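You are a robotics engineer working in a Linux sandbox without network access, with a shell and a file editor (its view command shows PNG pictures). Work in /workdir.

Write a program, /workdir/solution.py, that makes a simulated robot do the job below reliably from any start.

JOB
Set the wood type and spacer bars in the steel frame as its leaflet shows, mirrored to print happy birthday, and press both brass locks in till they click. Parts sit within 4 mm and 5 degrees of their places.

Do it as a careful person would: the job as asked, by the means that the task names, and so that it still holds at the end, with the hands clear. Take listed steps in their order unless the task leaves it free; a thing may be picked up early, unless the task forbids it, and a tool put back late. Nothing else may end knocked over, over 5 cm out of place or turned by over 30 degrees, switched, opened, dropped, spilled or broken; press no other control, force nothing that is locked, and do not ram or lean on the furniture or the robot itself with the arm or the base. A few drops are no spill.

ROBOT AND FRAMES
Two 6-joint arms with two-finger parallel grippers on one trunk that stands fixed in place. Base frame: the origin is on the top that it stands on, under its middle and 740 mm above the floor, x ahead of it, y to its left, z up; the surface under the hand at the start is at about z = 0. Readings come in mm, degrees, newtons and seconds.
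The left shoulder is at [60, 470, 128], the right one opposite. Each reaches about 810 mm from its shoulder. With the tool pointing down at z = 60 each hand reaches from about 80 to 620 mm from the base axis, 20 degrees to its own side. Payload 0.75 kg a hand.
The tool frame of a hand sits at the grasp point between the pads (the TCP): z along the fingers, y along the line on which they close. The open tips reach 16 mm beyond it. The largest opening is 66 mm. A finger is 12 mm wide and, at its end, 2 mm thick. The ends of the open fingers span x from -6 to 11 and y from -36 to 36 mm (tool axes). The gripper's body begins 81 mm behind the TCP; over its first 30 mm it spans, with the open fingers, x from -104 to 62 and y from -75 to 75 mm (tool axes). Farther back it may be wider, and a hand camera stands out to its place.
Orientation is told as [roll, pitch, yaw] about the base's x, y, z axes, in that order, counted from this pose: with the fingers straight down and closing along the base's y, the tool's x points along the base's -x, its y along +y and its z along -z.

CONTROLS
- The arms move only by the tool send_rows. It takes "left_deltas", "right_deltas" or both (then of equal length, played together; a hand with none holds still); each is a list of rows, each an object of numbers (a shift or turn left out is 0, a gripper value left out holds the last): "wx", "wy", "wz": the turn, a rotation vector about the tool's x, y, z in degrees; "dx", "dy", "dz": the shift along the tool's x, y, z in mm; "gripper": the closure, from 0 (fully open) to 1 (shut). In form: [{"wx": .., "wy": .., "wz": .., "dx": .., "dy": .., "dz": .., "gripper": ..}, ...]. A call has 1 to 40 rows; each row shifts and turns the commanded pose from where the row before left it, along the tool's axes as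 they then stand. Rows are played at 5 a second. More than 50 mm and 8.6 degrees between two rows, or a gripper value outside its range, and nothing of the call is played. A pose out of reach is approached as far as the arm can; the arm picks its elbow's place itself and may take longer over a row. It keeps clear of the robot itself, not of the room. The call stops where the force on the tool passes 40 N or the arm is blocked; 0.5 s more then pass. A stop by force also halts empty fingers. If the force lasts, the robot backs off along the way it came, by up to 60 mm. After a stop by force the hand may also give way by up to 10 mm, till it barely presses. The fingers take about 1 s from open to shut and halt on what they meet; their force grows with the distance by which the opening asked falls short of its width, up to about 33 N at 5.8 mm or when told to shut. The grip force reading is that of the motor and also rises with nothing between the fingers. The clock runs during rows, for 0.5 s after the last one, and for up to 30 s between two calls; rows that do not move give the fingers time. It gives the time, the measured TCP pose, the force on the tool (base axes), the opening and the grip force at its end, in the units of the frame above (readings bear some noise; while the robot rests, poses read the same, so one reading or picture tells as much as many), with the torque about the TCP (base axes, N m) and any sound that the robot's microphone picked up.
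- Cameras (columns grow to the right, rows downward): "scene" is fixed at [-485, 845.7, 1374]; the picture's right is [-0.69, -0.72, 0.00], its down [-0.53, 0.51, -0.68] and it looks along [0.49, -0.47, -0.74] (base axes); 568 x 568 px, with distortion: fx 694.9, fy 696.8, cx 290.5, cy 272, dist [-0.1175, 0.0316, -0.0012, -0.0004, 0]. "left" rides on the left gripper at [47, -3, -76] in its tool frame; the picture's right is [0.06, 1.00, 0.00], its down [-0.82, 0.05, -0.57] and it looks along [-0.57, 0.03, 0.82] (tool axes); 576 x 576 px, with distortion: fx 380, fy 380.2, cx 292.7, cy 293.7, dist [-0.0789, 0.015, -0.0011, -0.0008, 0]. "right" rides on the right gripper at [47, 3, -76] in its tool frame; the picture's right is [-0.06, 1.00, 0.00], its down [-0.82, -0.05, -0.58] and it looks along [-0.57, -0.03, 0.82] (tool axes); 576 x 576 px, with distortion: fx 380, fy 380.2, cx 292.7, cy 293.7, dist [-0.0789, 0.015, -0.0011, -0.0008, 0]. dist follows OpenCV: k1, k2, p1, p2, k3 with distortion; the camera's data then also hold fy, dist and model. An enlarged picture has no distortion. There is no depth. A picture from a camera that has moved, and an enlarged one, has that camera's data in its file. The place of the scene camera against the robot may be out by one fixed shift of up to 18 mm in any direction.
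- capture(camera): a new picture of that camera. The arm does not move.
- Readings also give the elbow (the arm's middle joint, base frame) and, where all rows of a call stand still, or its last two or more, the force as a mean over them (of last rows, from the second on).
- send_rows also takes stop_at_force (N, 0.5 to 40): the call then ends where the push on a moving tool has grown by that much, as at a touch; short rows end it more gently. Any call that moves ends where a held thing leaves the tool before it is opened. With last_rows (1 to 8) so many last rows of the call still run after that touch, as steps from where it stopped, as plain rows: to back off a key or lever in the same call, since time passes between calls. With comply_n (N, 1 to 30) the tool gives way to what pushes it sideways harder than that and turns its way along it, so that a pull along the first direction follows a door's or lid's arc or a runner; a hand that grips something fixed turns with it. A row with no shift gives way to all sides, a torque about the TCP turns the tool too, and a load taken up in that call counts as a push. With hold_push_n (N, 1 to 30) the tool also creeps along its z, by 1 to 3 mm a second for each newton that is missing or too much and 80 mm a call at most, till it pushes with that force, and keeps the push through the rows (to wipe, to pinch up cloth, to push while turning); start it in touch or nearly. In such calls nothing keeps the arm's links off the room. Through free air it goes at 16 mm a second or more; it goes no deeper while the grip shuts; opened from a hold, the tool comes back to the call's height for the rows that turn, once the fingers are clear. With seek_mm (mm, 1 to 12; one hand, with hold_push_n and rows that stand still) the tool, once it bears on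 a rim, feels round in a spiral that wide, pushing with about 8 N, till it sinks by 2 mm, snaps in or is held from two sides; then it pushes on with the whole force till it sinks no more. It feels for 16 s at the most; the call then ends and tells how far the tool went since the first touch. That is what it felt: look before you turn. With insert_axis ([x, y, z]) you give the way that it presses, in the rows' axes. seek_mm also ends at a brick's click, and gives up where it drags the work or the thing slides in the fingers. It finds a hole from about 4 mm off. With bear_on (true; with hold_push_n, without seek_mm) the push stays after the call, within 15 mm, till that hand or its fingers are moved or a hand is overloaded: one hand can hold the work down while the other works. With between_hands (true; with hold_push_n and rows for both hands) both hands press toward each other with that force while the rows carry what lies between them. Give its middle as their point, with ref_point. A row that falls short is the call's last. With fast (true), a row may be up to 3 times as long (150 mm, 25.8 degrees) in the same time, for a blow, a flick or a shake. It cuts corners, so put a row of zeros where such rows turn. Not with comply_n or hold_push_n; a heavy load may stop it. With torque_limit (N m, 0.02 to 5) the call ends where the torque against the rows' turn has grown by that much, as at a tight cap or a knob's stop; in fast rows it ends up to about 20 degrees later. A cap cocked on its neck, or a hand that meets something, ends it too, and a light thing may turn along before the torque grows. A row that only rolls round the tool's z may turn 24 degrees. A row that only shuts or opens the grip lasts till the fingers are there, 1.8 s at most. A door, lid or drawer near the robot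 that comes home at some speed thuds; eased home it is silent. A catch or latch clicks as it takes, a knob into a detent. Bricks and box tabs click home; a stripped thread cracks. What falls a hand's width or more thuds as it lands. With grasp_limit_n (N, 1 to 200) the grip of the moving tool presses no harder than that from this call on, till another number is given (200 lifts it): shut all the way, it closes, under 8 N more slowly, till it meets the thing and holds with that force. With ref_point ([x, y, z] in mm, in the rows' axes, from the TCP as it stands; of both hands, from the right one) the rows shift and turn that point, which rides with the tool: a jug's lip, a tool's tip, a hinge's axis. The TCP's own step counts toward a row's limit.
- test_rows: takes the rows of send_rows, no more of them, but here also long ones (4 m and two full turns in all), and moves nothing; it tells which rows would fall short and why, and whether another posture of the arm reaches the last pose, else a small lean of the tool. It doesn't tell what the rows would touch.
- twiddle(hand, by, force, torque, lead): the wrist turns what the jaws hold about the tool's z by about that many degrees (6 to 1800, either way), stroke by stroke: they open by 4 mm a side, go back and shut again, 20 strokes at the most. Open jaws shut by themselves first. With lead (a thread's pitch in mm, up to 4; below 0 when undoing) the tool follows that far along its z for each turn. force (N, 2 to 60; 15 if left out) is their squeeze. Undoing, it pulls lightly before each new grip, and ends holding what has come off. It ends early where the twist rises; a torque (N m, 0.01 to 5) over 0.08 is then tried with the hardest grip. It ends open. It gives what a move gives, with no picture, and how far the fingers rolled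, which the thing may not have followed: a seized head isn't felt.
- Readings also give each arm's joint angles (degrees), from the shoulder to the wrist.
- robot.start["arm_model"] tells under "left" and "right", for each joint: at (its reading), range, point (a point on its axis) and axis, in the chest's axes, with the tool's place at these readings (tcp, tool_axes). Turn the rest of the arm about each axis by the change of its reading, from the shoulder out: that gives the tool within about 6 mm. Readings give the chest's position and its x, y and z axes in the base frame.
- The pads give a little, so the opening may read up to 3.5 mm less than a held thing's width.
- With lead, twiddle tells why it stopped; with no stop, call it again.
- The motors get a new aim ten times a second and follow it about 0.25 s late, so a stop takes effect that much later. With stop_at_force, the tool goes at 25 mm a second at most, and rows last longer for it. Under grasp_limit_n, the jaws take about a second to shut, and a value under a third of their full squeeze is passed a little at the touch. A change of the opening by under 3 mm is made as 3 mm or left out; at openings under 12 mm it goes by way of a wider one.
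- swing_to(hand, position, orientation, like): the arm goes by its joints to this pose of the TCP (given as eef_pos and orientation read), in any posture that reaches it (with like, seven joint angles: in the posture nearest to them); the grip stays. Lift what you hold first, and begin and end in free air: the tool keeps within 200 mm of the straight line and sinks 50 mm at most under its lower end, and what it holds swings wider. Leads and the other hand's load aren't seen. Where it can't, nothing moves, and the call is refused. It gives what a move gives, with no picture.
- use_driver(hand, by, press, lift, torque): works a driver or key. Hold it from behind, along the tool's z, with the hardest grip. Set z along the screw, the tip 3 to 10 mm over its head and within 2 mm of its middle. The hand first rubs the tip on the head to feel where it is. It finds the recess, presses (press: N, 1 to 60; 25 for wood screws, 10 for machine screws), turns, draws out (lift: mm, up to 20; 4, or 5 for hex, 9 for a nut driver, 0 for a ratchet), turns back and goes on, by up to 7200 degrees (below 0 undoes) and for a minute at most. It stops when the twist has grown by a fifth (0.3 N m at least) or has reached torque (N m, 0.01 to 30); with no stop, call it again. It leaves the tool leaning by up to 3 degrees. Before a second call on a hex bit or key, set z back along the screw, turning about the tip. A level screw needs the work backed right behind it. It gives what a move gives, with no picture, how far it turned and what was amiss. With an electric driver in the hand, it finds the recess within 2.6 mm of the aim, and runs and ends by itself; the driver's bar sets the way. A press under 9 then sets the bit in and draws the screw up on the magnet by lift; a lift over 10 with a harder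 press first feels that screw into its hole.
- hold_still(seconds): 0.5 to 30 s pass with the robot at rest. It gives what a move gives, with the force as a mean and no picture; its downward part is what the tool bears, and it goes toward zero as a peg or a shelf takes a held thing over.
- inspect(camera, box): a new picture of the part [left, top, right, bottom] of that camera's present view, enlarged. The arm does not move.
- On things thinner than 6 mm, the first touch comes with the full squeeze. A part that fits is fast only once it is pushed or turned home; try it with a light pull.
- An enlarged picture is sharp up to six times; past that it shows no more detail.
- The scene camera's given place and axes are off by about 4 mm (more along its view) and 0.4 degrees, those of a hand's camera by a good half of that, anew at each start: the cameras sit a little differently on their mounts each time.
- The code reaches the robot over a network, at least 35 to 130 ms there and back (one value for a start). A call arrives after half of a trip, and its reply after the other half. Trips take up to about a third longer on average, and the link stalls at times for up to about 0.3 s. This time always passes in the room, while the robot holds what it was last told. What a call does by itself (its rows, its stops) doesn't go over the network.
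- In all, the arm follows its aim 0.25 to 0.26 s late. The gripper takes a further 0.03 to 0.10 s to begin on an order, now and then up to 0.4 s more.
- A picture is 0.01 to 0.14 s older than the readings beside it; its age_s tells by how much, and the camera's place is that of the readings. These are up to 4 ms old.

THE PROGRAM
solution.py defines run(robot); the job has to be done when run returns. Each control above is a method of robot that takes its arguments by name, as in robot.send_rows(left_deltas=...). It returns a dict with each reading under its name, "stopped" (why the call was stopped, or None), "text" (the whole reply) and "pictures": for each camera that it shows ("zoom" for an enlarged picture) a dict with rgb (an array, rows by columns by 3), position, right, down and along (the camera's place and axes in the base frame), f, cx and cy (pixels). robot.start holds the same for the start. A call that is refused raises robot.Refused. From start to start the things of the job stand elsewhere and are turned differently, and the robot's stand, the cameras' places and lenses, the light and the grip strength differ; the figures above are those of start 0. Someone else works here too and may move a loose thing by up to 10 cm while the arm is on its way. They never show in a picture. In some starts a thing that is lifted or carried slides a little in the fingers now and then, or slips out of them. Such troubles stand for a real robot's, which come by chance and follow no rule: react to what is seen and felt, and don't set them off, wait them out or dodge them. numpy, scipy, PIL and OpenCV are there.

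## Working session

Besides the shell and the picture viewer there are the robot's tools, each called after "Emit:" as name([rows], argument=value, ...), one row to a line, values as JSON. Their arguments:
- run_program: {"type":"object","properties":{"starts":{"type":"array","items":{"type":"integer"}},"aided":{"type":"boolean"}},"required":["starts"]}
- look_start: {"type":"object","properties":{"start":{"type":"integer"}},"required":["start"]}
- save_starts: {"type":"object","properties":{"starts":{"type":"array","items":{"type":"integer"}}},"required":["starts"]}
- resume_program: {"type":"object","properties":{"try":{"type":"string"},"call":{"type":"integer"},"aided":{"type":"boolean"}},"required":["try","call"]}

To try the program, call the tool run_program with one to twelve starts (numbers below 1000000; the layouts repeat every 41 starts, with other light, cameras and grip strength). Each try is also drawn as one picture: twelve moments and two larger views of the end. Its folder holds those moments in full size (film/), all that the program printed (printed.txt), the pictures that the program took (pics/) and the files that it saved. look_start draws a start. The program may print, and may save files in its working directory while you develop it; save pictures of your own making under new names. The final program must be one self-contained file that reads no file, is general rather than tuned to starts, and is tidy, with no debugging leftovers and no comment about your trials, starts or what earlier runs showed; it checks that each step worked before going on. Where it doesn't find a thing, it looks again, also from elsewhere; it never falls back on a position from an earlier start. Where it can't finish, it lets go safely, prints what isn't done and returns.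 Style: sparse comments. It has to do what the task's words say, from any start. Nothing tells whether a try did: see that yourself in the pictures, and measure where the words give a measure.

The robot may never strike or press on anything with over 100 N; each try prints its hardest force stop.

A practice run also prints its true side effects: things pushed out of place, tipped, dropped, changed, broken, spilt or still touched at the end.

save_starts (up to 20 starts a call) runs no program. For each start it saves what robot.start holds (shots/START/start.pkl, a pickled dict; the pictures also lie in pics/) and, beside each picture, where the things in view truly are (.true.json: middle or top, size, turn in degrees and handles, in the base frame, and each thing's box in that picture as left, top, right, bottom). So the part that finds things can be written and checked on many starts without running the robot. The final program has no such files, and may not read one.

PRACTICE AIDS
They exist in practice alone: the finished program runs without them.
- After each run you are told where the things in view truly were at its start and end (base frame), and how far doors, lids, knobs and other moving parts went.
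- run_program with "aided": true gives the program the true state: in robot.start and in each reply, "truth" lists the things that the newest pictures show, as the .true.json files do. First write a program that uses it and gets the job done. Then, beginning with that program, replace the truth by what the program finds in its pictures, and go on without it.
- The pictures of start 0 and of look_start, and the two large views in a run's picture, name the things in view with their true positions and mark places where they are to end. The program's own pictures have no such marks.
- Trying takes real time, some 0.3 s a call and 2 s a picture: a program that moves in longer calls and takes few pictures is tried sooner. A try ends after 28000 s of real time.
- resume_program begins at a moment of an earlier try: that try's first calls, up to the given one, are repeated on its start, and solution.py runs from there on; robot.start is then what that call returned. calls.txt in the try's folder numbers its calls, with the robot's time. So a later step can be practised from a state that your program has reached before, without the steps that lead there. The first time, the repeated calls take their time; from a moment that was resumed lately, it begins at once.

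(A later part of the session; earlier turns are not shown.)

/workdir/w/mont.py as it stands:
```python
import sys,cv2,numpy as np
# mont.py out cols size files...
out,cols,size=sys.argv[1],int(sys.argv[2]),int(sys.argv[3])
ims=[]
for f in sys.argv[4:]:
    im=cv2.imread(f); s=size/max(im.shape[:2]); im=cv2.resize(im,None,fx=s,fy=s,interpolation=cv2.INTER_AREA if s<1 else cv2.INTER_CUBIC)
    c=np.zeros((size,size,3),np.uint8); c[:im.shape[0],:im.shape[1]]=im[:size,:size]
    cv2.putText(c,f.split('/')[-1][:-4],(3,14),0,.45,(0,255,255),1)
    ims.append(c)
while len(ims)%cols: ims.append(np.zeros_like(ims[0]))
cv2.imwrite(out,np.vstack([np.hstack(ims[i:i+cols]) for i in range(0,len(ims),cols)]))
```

View /workdir/w/a.png

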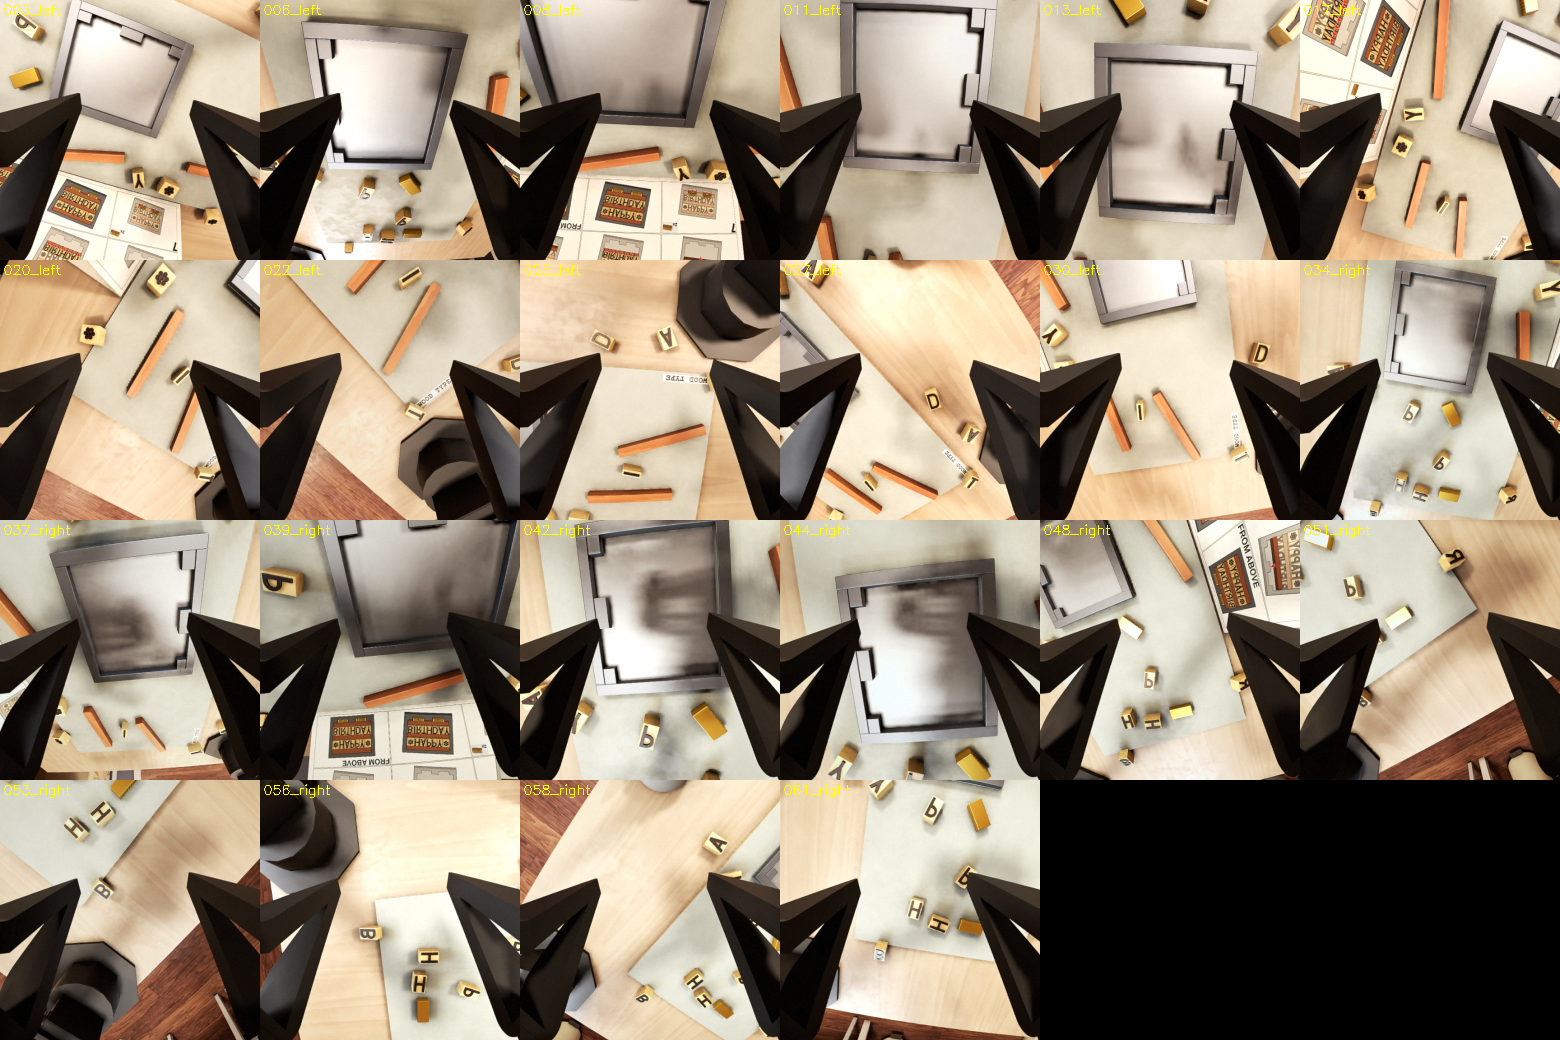

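```bash
cd /workdir; ls -la . w w/src runs; cat w/kin.py w/base.py w/src/a_geom.py
```

```text
.:
total 40
drwxr-xr-x  7 agent agent 4096 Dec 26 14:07 .
drwxr-xr-x 22 root  root  4096 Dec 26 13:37 ..
drwxr-xr-x  2 agent agent 4096 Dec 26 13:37 pics
drwxr-xr-x 21 agent agent 4096 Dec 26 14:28 runs
drwxr-xr-x 45 agent agent 4096 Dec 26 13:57 shots
-rw-r--r--  1 agent agent 5972 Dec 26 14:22 solution.py
drwxr-xr-x  3 agent agent 4096 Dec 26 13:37 start0
drwxr-xr-x  4 agent agent 4096 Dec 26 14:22 w

runs:
total 84
drwxr-xr-x 21 agent agent 4096 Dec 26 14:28 .
drwxr-xr-x  7 agent agent 4096 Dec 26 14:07 ..
drwxr-xr-x  3 agent agent 4096 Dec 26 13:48 002_start1
drwxr-xr-x  4 agent agent 4096 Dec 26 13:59 005_start0
drwxr-xr-x  4 agent agent 4096 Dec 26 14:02 006_start0
drwxr-xr-x  4 agent agent 4096 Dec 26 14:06 007_start0
drwxr-xr-x  4 agent agent 4096 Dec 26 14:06 007_start7
drwxr-xr-x  4 agent agent 4096 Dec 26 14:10 008_start0
drwxr-xr-x  4 agent agent 4096 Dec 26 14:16 009_start0
drwxr-xr-x  4 agent agent 4096 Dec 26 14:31 010_start0
drwxr-xr-x  4 agent agent 4096 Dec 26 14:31 010_start1
drwxr-xr-x  4 agent agent 4096 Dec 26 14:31 010_start11
drwxr-xr-x  4 agent agent 4096 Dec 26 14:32 010_start13
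drwxr-xr-x  4 agent agent 4096 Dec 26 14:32 010_start18
drwxr-xr-x  4 agent agent 4096 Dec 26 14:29 010_start22
drwxr-xr-x  4 agent agent 4096 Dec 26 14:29 010_start23
drwxr-xr-x  4 agent agent 4096 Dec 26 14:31 010_start3
drwxr-xr-x  4 agent agent 4096 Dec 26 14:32 010_start30
drwxr-xr-x  4 agent agent 4096 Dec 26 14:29 010_start33
drwxr-xr-x  4 agent agent 4096 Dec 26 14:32 010_start5
drwxr-xr-x  4 agent agent 4096 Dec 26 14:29 010_start9

w:
total 4208
drwxr-xr-x 4 agent agent    4096 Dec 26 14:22 .
drwxr-xr-x 7 agent agent    4096 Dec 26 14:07 ..
-rw-r--r-- 1 agent agent 2345542 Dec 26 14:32 a.png
-rw-r--r-- 1 agent agent    1775 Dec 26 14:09 base.py
-rw-r--r-- 1 agent agent   27981 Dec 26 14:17 cal1.pkl
-rw-r--r-- 1 agent agent    1919 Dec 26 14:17 cal1.py
-rw-r--r-- 1 agent agent     712 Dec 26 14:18 cal2.py
-rw-r--r-- 1 agent agent    2490 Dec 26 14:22 collect1.py
-rw-r--r-- 1 agent agent    1103 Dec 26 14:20 fing.py
-rw-r--r-- 1 agent agent    2007 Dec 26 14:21 fing2.py
-rw-r--r-- 1 agent agent    2425 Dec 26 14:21 fing3.py
-rw-r--r-- 1 agent agent    1696 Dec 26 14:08 kin.py
-rw-r--r-- 1 agent agent     601 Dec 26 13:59 mont.py
-rw-r--r-- 1 agent agent 1861972 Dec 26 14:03 plan.png
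-rw-r--r-- 1 agent agent    1341 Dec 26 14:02 plan.py
drwxr-xr-x 2 agent agent    4096 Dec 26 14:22 src
-rw-r--r-- 1 agent agent     827 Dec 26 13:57 stats.py
drwxr-xr-x 2 agent agent    4096 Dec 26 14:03 t
-rw-r--r-- 1 agent agent    5645 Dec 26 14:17 vis.py

w/src:
total 12
drwxr-xr-x 2 agent agent 4096 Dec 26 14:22 .
drwxr-xr-x 4 agent agent 4096 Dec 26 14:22 ..
-rw-r--r-- 1 agent agent 2562 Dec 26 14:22 a_geom.py
import numpy as np, cv2, pickle
from scipy.spatial.transform import Rotation as Rot
np.set_printoptions(precision=2,suppress=True,linewidth=200)
R0=np.diag([-1.,1,-1])
def rot(o): return Rot.from_euler('xyz',o,degrees=True).as_matrix()@R0
def Rz(a): a=np.radians(a);c,s=np.cos(a),np.sin(a);return np.array([[c,-s,0],[s,c,0],[0,0,1]])
def Ry(a): a=np.radians(a);c,s=np.cos(a),np.sin(a);return np.array([[c,0,s],[0,1,0],[-s,0,c]])
def Rx(a): a=np.radians(a);c,s=np.cos(a),np.sin(a);return np.array([[1,0,0],[0,c,-s],[0,s,c]])
def pose(R,p):
    T=np.eye(4);T[:3,:3]=R;T[:3,3]=p;return T
UP,FORE,HAND,BEND=305.85,300.,199.75,11.23
LIM=np.array([[-175,175],[-104,70],[2,178],[-175,175],[-105,126],[-175,175.]])
class Kin:
    def __init__(s,h):
        s.sg=1 if h=='left' else -1
        s.S=np.array([60,470*s.sg,128.])
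    def fk(s,q):
        A=Rz(-s.sg*q[0]);B=A@Ry(q[1]+q[2]);R=B@Rz(-s.sg*q[3])@Ry(q[4])@Rz(-s.sg*q[5])
        return pose(R,s.S+UP*(A@Ry(q[1]+BEND))[:,2]+FORE*B[:,2]+HAND*R[:,2])
    def ik(s,T):
        R=T[:3,:3];w=T[:3,3]-HAND*R[:,2]-s.S
        q0=-s.sg*np.degrees(np.arctan2(w[1],w[0]));r=np.hypot(w[0],w[1]);d=np.hypot(r,w[2])
        c=(d*d-UP**2-FORE**2)/(2*UP*FORE)
        if abs(c)>1: return None
        e=np.arccos(c)
        q1=np.degrees(np.arctan2(r,w[2])-np.arctan2(FORE*np.sin(e),UP+FORE*c))-BEND
        q2=np.degrees(e)+BEND
        M=(Rz(-s.sg*q0)@Ry(q1+q2)).T@R
        return np.array([q0,q1,q2,-s.sg*np.degrees(np.arctan2(M[1,2],M[0,2])),np.degrees(np.arccos(M[2,2])),-s.sg*np.degrees(np.arctan2(M[2,1],-M[2,0]))])
def joints(r,h): return np.delete(np.array(r[h+'_joint angles']),2)
def readT(r,h): return pose(rot(r[h+'_orientation']),r[h+'_eef_pos'])
def toolR(yaw,tilt=0): return Rz(yaw)@Ry(tilt)@R0
class Arm:
    def __init__(s,robot,h):
        s.robot=robot;s.h=h;s.r=robot.start;s.K=Kin(h)
        s.T=readT(s.r,h);s.log=[]
    def send(s,Ts,g=None,still=0,quiet=True,**kw):
        rows=[]
        for T in Ts:
            D=np.linalg.inv(s.T)@T;rv=Rot.from_matrix(D[:3,:3]).as_rotvec(degrees=True)
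            rows.append(dict(zip(('dx','dy','dz','wx','wy','wz'),map(float,[*D[:3,3],*rv]))));s.T=T
        if g is not None: rows[0]['gripper']=g
        rows+=[dict(dx=0)]*still
        for i in range(0,len(rows),40): s.r=s.robot.send_rows(**{s.h+'_deltas':rows[i:i+40]},**kw)
        if s.r['stopped']: print('STOP',s.r['stopped'])
        if not quiet: s.say()
    def go(s,p,R=None,step=35,**kw):
        T=pose(s.T[:3,:3] if R is None else R,p);qa,qb=s.K.ik(s.T),s.K.ik(T)
        if qb is None or (qb<LIM[:,0]).any() or (qb>LIM[:,1]).any(): print('unreachable',p,qb);return False
        n=int(max(np.linalg.norm(T[:3,3]-s.T[:3,3])/step,abs(qb-qa)[3:].sum()/6,abs(qb-qa)[0]/3))+1
        Ts=[]
        for i in range(1,n+1):
            M=s.K.fk(qa+(qb-qa)*i/n);M[:3,3]=s.T[:3,3]+(T[:3,3]-s.T[:3,3])*i/n;Ts.append(M)
        s.send(Ts,**kw);return True
    def say(s):
        r=s.r;h=s.h
        print(h[0],'t%.1f'%r['t'],'cmd',s.T[:3,3],'err',np.array(r[h+'_eef_pos'])-s.T[:3,3],'dq',joints(r,h)-s.K.ik(s.T),'F',r[h+'_wrist_force'],'op',r[h+'_opening'],r[h+'_grip_force'],r['stopped'] or '')
    def cap(s,tag='',box=None):
        r=s.robot.capture(camera=s.h) if box is None else s.robot.inspect(camera=s.h,box=box)
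        s.log.append(dict(tag=tag,h=s.h,cmd=s.T.copy(),r={k:v for k,v in s.r.items() if k not in('pictures','text')},pic=list(r['pictures'].values())[0],truth=r.get('truth')))
        return r
import itertools

import cv2
import numpy as np
from numpy.linalg import inv, norm
from scipy.spatial.transform import Rotation

cv2.setNumThreads(1)


class Failure(Exception):
    pass


def Rx(deg):
    c, s = np.cos(np.radians(deg)), np.sin(np.radians(deg))
    return np.array([[1, 0, 0], [0, c, -s], [0, s, c]])


def Ry(deg):
    c, s = np.cos(np.radians(deg)), np.sin(np.radians(deg))
    return np.array([[c, 0, s], [0, 1, 0], [-s, 0, c]])


def Rz(deg):
    c, s = np.cos(np.radians(deg)), np.sin(np.radians(deg))
    return np.array([[c, -s, 0], [s, c, 0], [0, 0, 1]])


EYE = np.eye(3)
DOWN = np.diag([-1.0, 1.0, -1.0])


def pose(R=EYE, p=(0, 0, 0)):
    T = np.eye(4)
    T[:3, :3], T[:3, 3] = R, p
    return T


def shift(x=0, y=0, z=0):
    return pose(EYE, (x, y, z))


def apply(T, P):
    return np.asarray(P, float) @ T[:3, :3].T + T[:3, 3]


def turn(deg):
    return cv2.Rodrigues(np.radians(np.asarray(deg, float)))[0]


def twist(v):
    return pose(turn(v[3:]), v[:3])


def untwist(T):
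    return np.r_[T[:3, 3], Rotation.from_matrix(T[:3, :3]).as_rotvec(degrees=True)]


def unit(v):
    return v / (norm(v, axis=-1, keepdims=True) + 1e-12)


def angle(a, b):
    return np.degrees(np.arccos(np.clip(unit(a) @ unit(b), -1, 1)))


def span(x0, x1, y0, y1, z0, z1):
    """A box as (pose, half sizes)."""
    return shift((x0 + x1) / 2, (y0 + y1) / 2, (z0 + z1) / 2), np.abs([x1 - x0, y1 - y0, z1 - z0]) / 2


def moved(T, boxes):
    return [(T @ B, half) for B, half in boxes]


CORNERS = np.array(list(itertools.product((-1.0, 1.0), repeat=3)))


def corners(box):
    return apply(box[0], CORNERS * box[1])


def distance(P, box):
    """Signed distance of points from a box."""
    d = np.abs((P - box[0][:3, 3]) @ box[0][:3, :3]) - box[1]
    return norm(np.maximum(d, 0), axis=-1) + np.minimum(d.max(-1), 0)


def hidden(P, eye, boxes):
    out = np.zeros(len(P), bool)
    for T, half in boxes:
        a = (P - T[:3, 3]) @ T[:3, :3]
        d = (eye - P) @ T[:3, :3] + 1e-9
        t1, t2 = (0.15 - half - a) / d, (half - 0.15 - a) / d
        near, far = np.minimum(t1, t2).max(1), np.maximum(t1, t2).min(1)
        out |= (near < far) & (far > 0) & (near < 1)
    return out


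def along(segments, step):
    """Points and directions sampled along line segments."""
    P, D = [], []
    for a, b in np.asarray(segments, float):
        n = max(1, round(norm(b - a) / step))
        P.append(a + np.outer((np.arange(n) + 0.5) / n, b - a))
        D.append(np.tile(unit(b - a), (n, 1)))
    return np.vstack(P), np.vstack(D)
```

```bash
cd /workdir; cat w/vis.py; cat w/cal2.py; cat w/fing2.py; cat w/collect1.py
```

```text
from kin import *
inv=np.linalg.inv
def apply(T,P): return P@T[:3,:3].T+T[:3,3]
def twist(v,about=(0,0,0)):
    R=Rot.from_rotvec(v[3:],degrees=True).as_matrix();c=np.asarray(about,float);return pose(R,v[:3]+c-R@c)
class View:
    def __init__(s,pic):
        s.T=pose(np.column_stack([pic['right'],pic['down'],pic['along']]),pic['position'])
        u,_,vt=np.linalg.svd(s.T[:3,:3]);s.T[:3,:3]=u@vt
        s.f=pic['f'];s.c=np.array([pic['cx'],pic['cy']]);rgb=pic['rgb']
        if 'dist' in pic:
            K=np.array([[s.f,0,s.c[0]],[0,pic['fy'],s.c[1]],[0,0,1]]);N=np.array([[s.f,0,s.c[0]],[0,s.f,s.c[1]],[0,0,1]])
            m=cv2.initUndistortRectifyMap(K,np.array(pic['dist'],float),None,N,rgb.shape[1::-1],cv2.CV_32FC1)
            rgb=cv2.remap(rgb,*m,cv2.INTER_CUBIC,borderMode=cv2.BORDER_REPLICATE)
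        s.rgb=rgb;s.img=cv2.GaussianBlur(np.log(rgb.astype(np.float32)+25),(0,0),.7)
        s.free=np.zeros(rgb.shape[:2],np.uint8);s.free[3:-3,3:-3]=1
    def pix(s,Pc): return Pc[...,:2]/np.maximum(Pc[...,2:],1)*s.f+s.c
    def at(s,im,uv,interp=cv2.INTER_LINEAR):
        u=uv.reshape(-1,uv.shape[-2],2).astype(np.float32)
        return cv2.remap(im,u,None,interp,borderMode=cv2.BORDER_CONSTANT).reshape(uv.shape[:-1]+im.shape[2:])
def hidden(P,eye,boxes):
    out=np.zeros(len(P),bool)
    for T,half in boxes:
        Ti=inv(T);a=apply(Ti,P);d=apply(Ti,eye)-a;d[abs(d)<1e-9]=1e-9
        h=np.asarray(half)-.15;t1=(-h-a)/d;t2=(h-a)/d
        lo=np.minimum(t1,t2).max(1);hi=np.maximum(t1,t2).min(1)
        out|=(lo<hi)&(hi>0)&(lo<1)
    return out
def samples(segs,step):
    P,D,I=[],[],[]
    for i,(a,b) in enumerate(segs):
        a=np.array(a,float);b=np.array(b,float);L=np.linalg.norm(b-a);n=max(1,int(L/step))
        t=(np.arange(n)+.5)/n;P.append(a+np.outer(t,b-a));D.append(np.tile((b-a)/L,(n,1)));I+= [i]*n
    return np.vstack(P),np.vstack(D),np.array(I)
def aabb(x0,x1,y0,y1,z0,z1): return pose(np.eye(3),[(x0+x1)/2,(y0+y1)/2,(z0+z1)/2]),(abs(x1-x0)/2,abs(y1-y0)/2,abs(z1-z0)/2)
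def frame_model(g):
    X,Y,H=80.5,96,15;far,side,near,tooth,n0,n1,fl,th=g
    outer=[(X,Y),(X,-Y),(-X,-Y),(-X,Y)]
    inner=[(far,side),(far,-side),(tooth,-side),(tooth,-n1),(near,-n1),(near,-n0),(tooth,-n0),(tooth,n0),(near,n0),(near,n1),(tooth,n1),(tooth,side)]
    segs=[]
    for poly,z0 in((outer,0),(inner,fl)):
        for a,b in zip(poly,poly[1:]+poly[:1]):
            t=th if poly is inner and min(a[0],b[0])<=tooth and max(a[0],b[0])==tooth else H
            segs+=[((*a,t),(*b,t)),((*a,z0),(*b,z0))]
    boxes=[aabb(far,X,-Y,Y,0,H),aabb(-X,near,-Y,Y,0,H),aabb(-X,X,side,Y,0,H),aabb(-X,X,-Y,-side,0,H),aabb(-X,X,-Y,Y,0,fl),aabb(-X,tooth,-n0,n0,0,th),aabb(-X,tooth,n1,Y,0,th),aabb(-X,tooth,-Y,-n1,0,th)]
    return segs,boxes
def normals(v,M,P,D):
    Pc=apply(M,P);uv=v.pix(Pc);t=v.pix(Pc+D@M[:3,:3].T*.5)-uv;t/=np.linalg.norm(t,axis=1,keepdims=True)+1e-9
    return Pc,uv,t,t[:,::-1]*[1,-1]
def profile(v,uv,t,n,R):
    s=np.arange(-R-1,R+1.1,.5)
    Q=uv[:,None]+n[:,None]*s[:,None]
    I=sum(v.at(v.img,Q+t[:,None]*k) for k in(-2,0,2))/3
    G=np.linalg.norm(I[:,4:]-I[:,:-4],axis=2)
    ok=v.at(v.free,Q,cv2.INTER_NEAREST);G*=ok[:,4:]*ok[:,:-4]
    return s[2:-2],G
def coarse(v,M,P,D,R,rolls=(0,),st=2):
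    best=(-1,)
    gx=cv2.Sobel(cv2.GaussianBlur(v.img,(0,0),1.5),-1,1,0)/8;gy=cv2.Sobel(cv2.GaussianBlur(v.img,(0,0),1.5),-1,0,1)/8
    maps=[np.pad(np.tanh(np.linalg.norm(gx*np.cos(a)+gy*np.sin(a),axis=2)*12)*v.free,R+1) for a in np.arange(8)*np.pi/8]
    for roll in rolls:
        Mr=pose(Rz(roll),[0,0,0])@M;Pc,uv,t,n=normals(v,Mr,P,D)
        k=np.round(np.arctan2(n[:,1],n[:,0])/(np.pi/8)).astype(int)%8;S=0
        for (u,w),kk in zip(np.round(uv).astype(int),k):
            if 0<=u<576 and 0<=w<576: S=S+maps[kk][w+1:w+2*R+2:st,u+1:u+2*R+2:st]-maps[kk][w+1:w+2*R+2:st,u+1:u+2*R+2:st].mean()*0
        i,j=np.unravel_index(S.argmax(),S.shape)
        if S.max()>best[0]:
            c=np.median(uv,axis=0);a=np.append((c-v.c)/v.f,1);b=np.append((c+[j*st-R,i*st-R]-v.c)/v.f,1)
            best=(S.max(),pose(Rot.align_vectors([b],[a])[0].as_matrix(),[0,0,0])@Mr)
    return best[1]
def refine(v,M,P,D,boxes,sigs=(8,6,4,3,2,1.5,1,1),prior=(30,30,30,10,10,10)):
    M0=M
    for sg in sigs:
        vis=~hidden(P,inv(M)[:3,3],boxes)
        Pc,uv,t,n=normals(v,M,P,D);vis&=v.at(v.free,uv[None],cv2.INTER_NEAREST)[0]>0;vis&=Pc[:,2]>10
        Pc,uv,t,n=Pc[vis],uv[vis],t[vis],n[vis]
        s,G=profile(v,uv,t,n,int(2*sg+1))
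        peak=np.zeros_like(G);peak[:,1:-1]=G[:,1:-1]*(G[:,1:-1]>=G[:,:-2])*(G[:,1:-1]>G[:,2:])
        W=np.tanh(peak/.25)*np.exp(-.5*(s/sg)**2);k=W.argmax(1).clip(1,len(s)-2);i=np.arange(len(k));w=W[i,k]
        a,b,c=G[i,k-1],G[i,k],G[i,k+1];r=s[k]+.25*(a-c)/np.minimum(a-2*b+c,-1e-6)*(w>0)
        g=np.column_stack([n,-(n*Pc[:,:2]).sum(1)/Pc[:,2]])*v.f/Pc[:,2:];g=g@M[:3,:3]
        J=np.hstack([g,np.cross(P[vis],g)*np.pi/180])
        E=inv(M0)@M;e=np.r_[E[:3,3],Rot.from_matrix(E[:3,:3]).as_rotvec(degrees=True)];Lam=np.diag(1/np.square(prior))
        x=np.zeros(6)
        for it in range(4):
            ww=w/(1+((r-J@x)/(.5*sg))**2)/sg**2
            x=np.linalg.solve(J.T@(J*ww[:,None])+Lam,J.T@(ww*r)-Lam@e)
        M=M@twist(x)
    return M,dict(vis=vis,r=r-J@x,w=w,uv=uv,n=n,tgt=uv+n*r[:,None],H=J.T@(J*ww[:,None]))
def finger_mask(v):
    g=cv2.GaussianBlur(v.rgb.max(2),(0,0),1.5)
    m=np.zeros(g.shape,np.uint8)
    cv2.fillPoly(m,[np.array([[-20,270],[165,200],[178,250],[60,580],[-20,580]]),np.array([[600,270],[408,200],[395,250],[520,580],[600,580]])],1)
    v.free[m>0]=0
def err6(E): return np.r_[E[:3,3],Rot.from_matrix(E[:3,:3]).as_rotvec(degrees=True)]
from vis import *
from scipy.optimize import least_squares
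D=pickle.load(open('cal1.pkl','rb'))
for run in('007_start0','007_start7'):
    d=[x for x in D if x[0]==run and x[1]=='left' and x[5]>.795]
    K=Kin('left')
    def model(x,q,Tr):
        return twist(np.r_[x[12:15],0,0,0])@K.fk(q+x[:6])@inv(K.fk(q))@Tr@twist(x[6:12])
    def res(x):
        return np.concatenate([err6(inv(model(x,q,Tr))@Tt)/[.5,.5,.5,.2,.2,.2] for _,_,q,Tr,Tt,_ in d]+[x[:6]/3,x[6:9]/2.5,x[9:12]/.3,x[12:15]/10])
    s=least_squares(res,np.zeros(15),loss='soft_l1');print(run,s.x)
    for _,_,q,Tr,Tt,_ in d:
        M=model(s.x,q,Tr);print(q.round(),Tt[:3,3]-M[:3,3],Rot.from_matrix(Tt[:3,:3]@M[:3,:3].T).as_rotvec(degrees=True))
from vis import *
import json
from scipy.optimize import least_squares
def load(p):
    j=json.load(open(p+'.json'));j['rgb']=cv2.imread(p+'.png')[...,::-1].copy();return j
def segs(g,op):
    x0,x1,s0,s1,t0,ts,toe=g;L=45;S=[]
    for sg in(-1,1):
        y=sg*op/2
        S+=[((x0,y,16),(x1,y,16)),((x0,y,16),(x0-s0*L,y+sg*toe*L,16-L)),((x1,y+sg*t0,16),(x1+s1*L,y+sg*(t0+ts*L),16-L)),((x1,y,16),(x1+s1*L,y+sg*toe*L,16-L))]
    return S
g=np.array([-1.5,8.6,.12,.26,1.5,.29,.045]);data=[]
items=[(load(f'../shots/{s}/pics/000_{h}'),pickle.load(open(f'../shots/{s}/start.pkl','rb')),h,66) for s in range(30) for h in('left','right')]
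for pic,r,h,op in items:
    v=View(pic);M0=inv(v.T)@readT(r,h);P,D,I=samples(segs(g,op),1);k=I%4!=3
    M=coarse(v,M0,P[k],D[k],20,st=1)
    d=M[:3,3]-M0[:3,3];M=M0.copy();M[:3,3]+=d
    data.append([v,M0,M,op,None])
pic=load('../runs/006_start0/pics/079_left');v=View(pic);data.append([v,data[0][1],data[0][2],32.9,None])
for it in range(5):
    for d in data:
        P,D,I=samples(segs(g,d[3]),1);d[2],d[4]=refine(d[0],d[2],P,D,[],(5,3,2,1.5) if it==0 else (2,1.5),prior=(5,5,5,.05,.05,.05))
    data[-1][2]=data[0][2]
    S=np.array(segs(g,66));tt=((P-np.array(segs(g,32.9))[I,0])*D).sum(1)/np.linalg.norm(S[I,1]-S[I,0],axis=1)
    def res(x):
        out=[]
        for d in data:
            S=np.array(segs(x,d[3]));info=d[4];Pm=(S[I,0]+(S[I,1]-S[I,0])*tt[:,None])[info['vis']]
            out.append(((d[0].pix(apply(d[2],Pm))-info['tgt'])*info['n']).sum(1)*info['w']*(4 if d[3]<60 else 1))
        return np.concatenate(out)
    g=least_squares(res,g,loss='cauchy').x
    E=np.array([err6(inv(d[1])@d[2])[:3] for d in data]);print(g.round(3),np.median(E,0),E.std(0))

ims=[]
for d in(data[0],data[37],data[-1]):
    im=(np.clip(d[0].rgb[...,::-1]/255.,0,1)**.5*255).astype(np.uint8)
    for (u,w),ww in zip(d[4]['uv'],d[4]['w']): cv2.circle(im,(round(u),round(w)),1,(0,int(255*ww),int(255-255*ww)),-1)
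    ims.append(im[180:])
cv2.imwrite('a.png',np.hstack(ims))
def look_pose(A,pt,dist,pix=(290,190),obl=0,rng=None,avoid=None):
    ray=np.array([(pix[0]-292)/380,(pix[1]-293)/380,1]);ray/=np.linalg.norm(ray)
    C=pose(np.array([[.0598*A.K.sg,-.8166,-.5742],[.9982,.0489*A.K.sg,.0344*A.K.sg],[0,-.5752,.818]]),[47,-3*A.K.sg,-76])
    q0=A.K.ik(A.T);best=None
    for yaw in range(0,360,15):
        for tilt in(-20,-10,0,10,20,30):
            R=toolR(yaw,tilt);d=R@C[:3,:3]@ray;T=pose(R,pt-dist*d-R@C[:3,3]);q=A.K.ik(T)
            if q is None or (q<LIM[:,0]+12).any() or (q>LIM[:,1]-10).any() or q[2]<30 or abs(q[3])>70 or q[4]<15: continue
            G=np.array([[x,y,z] for x in(-104,62) for y in(-75,75) for z in(-81,-130)]+[[0,0,16],[0,0,-230]])@R.T+T[:3,3]
            if G[:,2].min()<70 or ((G[:,0]>avoid[0]+175+G[:,2]*.25)&(abs(G[:,1]-avoid[1])<260)&(G[:,2]<400)).any(): continue
            if (np.hypot(G[:,0],G[:,1])<150).any() or np.hypot(*(T[:2,3]-A.K.S[:2]))<200: continue
            c=abs(np.degrees(np.arccos(-d[2]))-obl)+np.abs(q-q0).sum()*.03+(rng.uniform(0,60) if rng else 0)
            if best is None or c<best[0]: best=(c,T)
    return None if best is None else best[1]
def run(robot):
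    st=robot.start
    L=Arm(robot,'left');R=Arm(robot,'right')
    c=np.array([t for t in st['truth'] if 'frame' in t['name']][0]['centre'],float)
    rng=np.random.default_rng(1)
    def visit(A,T,tag):
        if T is None: print('none',tag);return
        prev=joints(A.r,A.h)
        A.go(T[:3,3],T[:3,:3],still=3);A.cap(tag);A.log[-1]['prev']=prev
        if np.linalg.norm(readT(A.r,A.h)[:3,3]-A.T[:3,3])>14: A.say();print(A.r['text'][-300:]);A.T=readT(A.r,A.h)
    R.go([280,-330,220],toolR(0,0))
    for A,sg in((L,1),(R,-1)):
        visit(A,look_pose(A,c+[0,sg*30,0],300,avoid=c),'frame')
        for d,yaw,tilt in(((0,60,120),-90,0),((0,40,110),0,0),((0,30,110),90,25),((0,-30,90),90,25)):
            visit(A,pose(toolR(sg*yaw,tilt),c+np.array(d)*[1,sg,1]),'frame')
        A.go([300,sg*130,200],toolR(sg*45,10))
        for x,y in((470,90),(470,310),(310,390),(140,320),(100,150),(290,200)):
            visit(A,look_pose(A,np.array([x,sg*y,20.]),300,avoid=c),'survey')
        if WIDE:
            for i in range(24):
                T=look_pose(A,c+rng.uniform(-30,30,3)*[1,1,0],rng.uniform(180,380),obl=rng.uniform(0,55),rng=rng,avoid=c)
                A.go([*A.T[:2,3],max(A.T[2,3],130)]);visit(A,T,'frame')
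        A.go([280,sg*330,220],toolR(0,0))
    pickle.dump(dict(log=L.log+R.log,start=st),open('log.pkl','wb'))
```

```bash
cd /workdir; ls runs/009_start0/pics runs/006_start0/pics | head -60; python3 w/mont.py w/a.png 3 568 start0/pics/000_scene.png start0/pics/000_left.png start0/pics/000_right.png
```

```text
runs/006_start0/pics:
000_left.json
000_left.png
000_right.json
000_right.png
000_scene.json
000_scene.png
003_right.json
003_right.png
004_zoom.json
004_zoom.png
007_right.json
007_right.png
009_right.json
009_right.png
012_right.json
012_right.png
016_left.json
016_left.png
076_left.json
076_left.png
079_left.json
079_left.png
080_zoom.json
080_zoom.png

runs/009_start0/pics:
000_left.json
000_left.png
000_right.json
000_right.png
000_scene.json
000_scene.png
002_right.json
002_right.png
003_zoom.json
003_zoom.png
004_zoom.json
004_zoom.png
005_right.json
005_right.png
010_right.json
010_right.png
011_zoom.json
011_zoom.png
017_right.json
017_right.png
018_zoom.json
018_zoom.png
024_right.json
024_right.png
025_zoom.json
025_zoom.png
030_right.json
030_right.png
031_zoom.json
031_zoom.png
036_right.json
036_right.png
037_zoom.json
```

View /workdir/w/a.png

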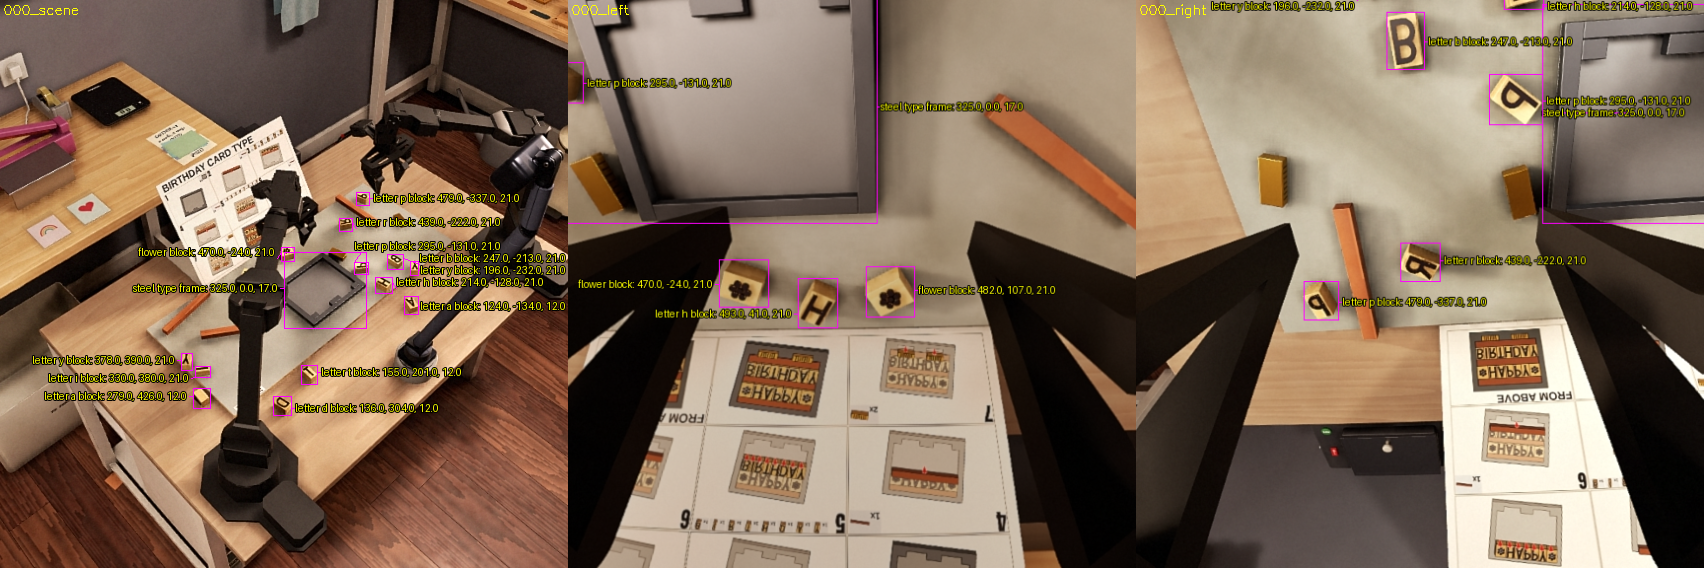

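View /workdir/w/plan.png

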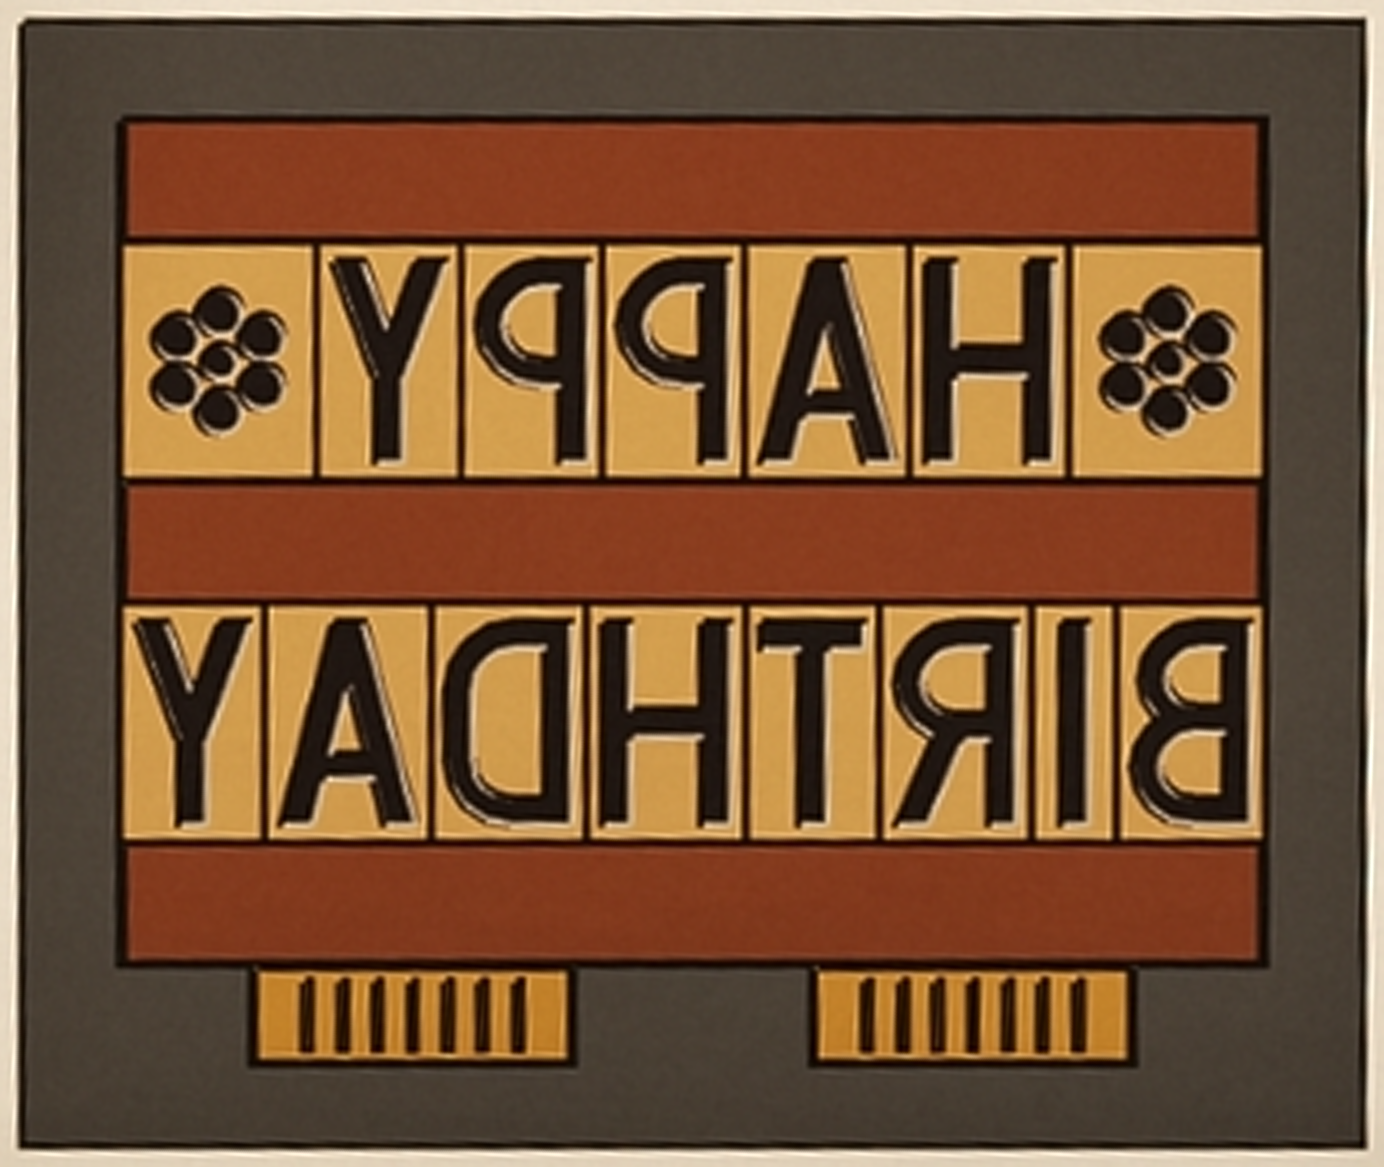

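```bash
cd /workdir; ls runs/009_start0/pics/*zoom.png; python3 w/mont.py w/a.png 4 400 $(ls runs/009_start0/pics/*zoom.png | head -12)
```

```text
runs/009_start0/pics/003_zoom.png
runs/009_start0/pics/004_zoom.png
runs/009_start0/pics/011_zoom.png
runs/009_start0/pics/018_zoom.png
runs/009_start0/pics/025_zoom.png
runs/009_start0/pics/031_zoom.png
runs/009_start0/pics/037_zoom.png
runs/009_start0/pics/044_zoom.png
runs/009_start0/pics/052_zoom.png
runs/009_start0/pics/061_zoom.png
runs/009_start0/pics/064_zoom.png
```

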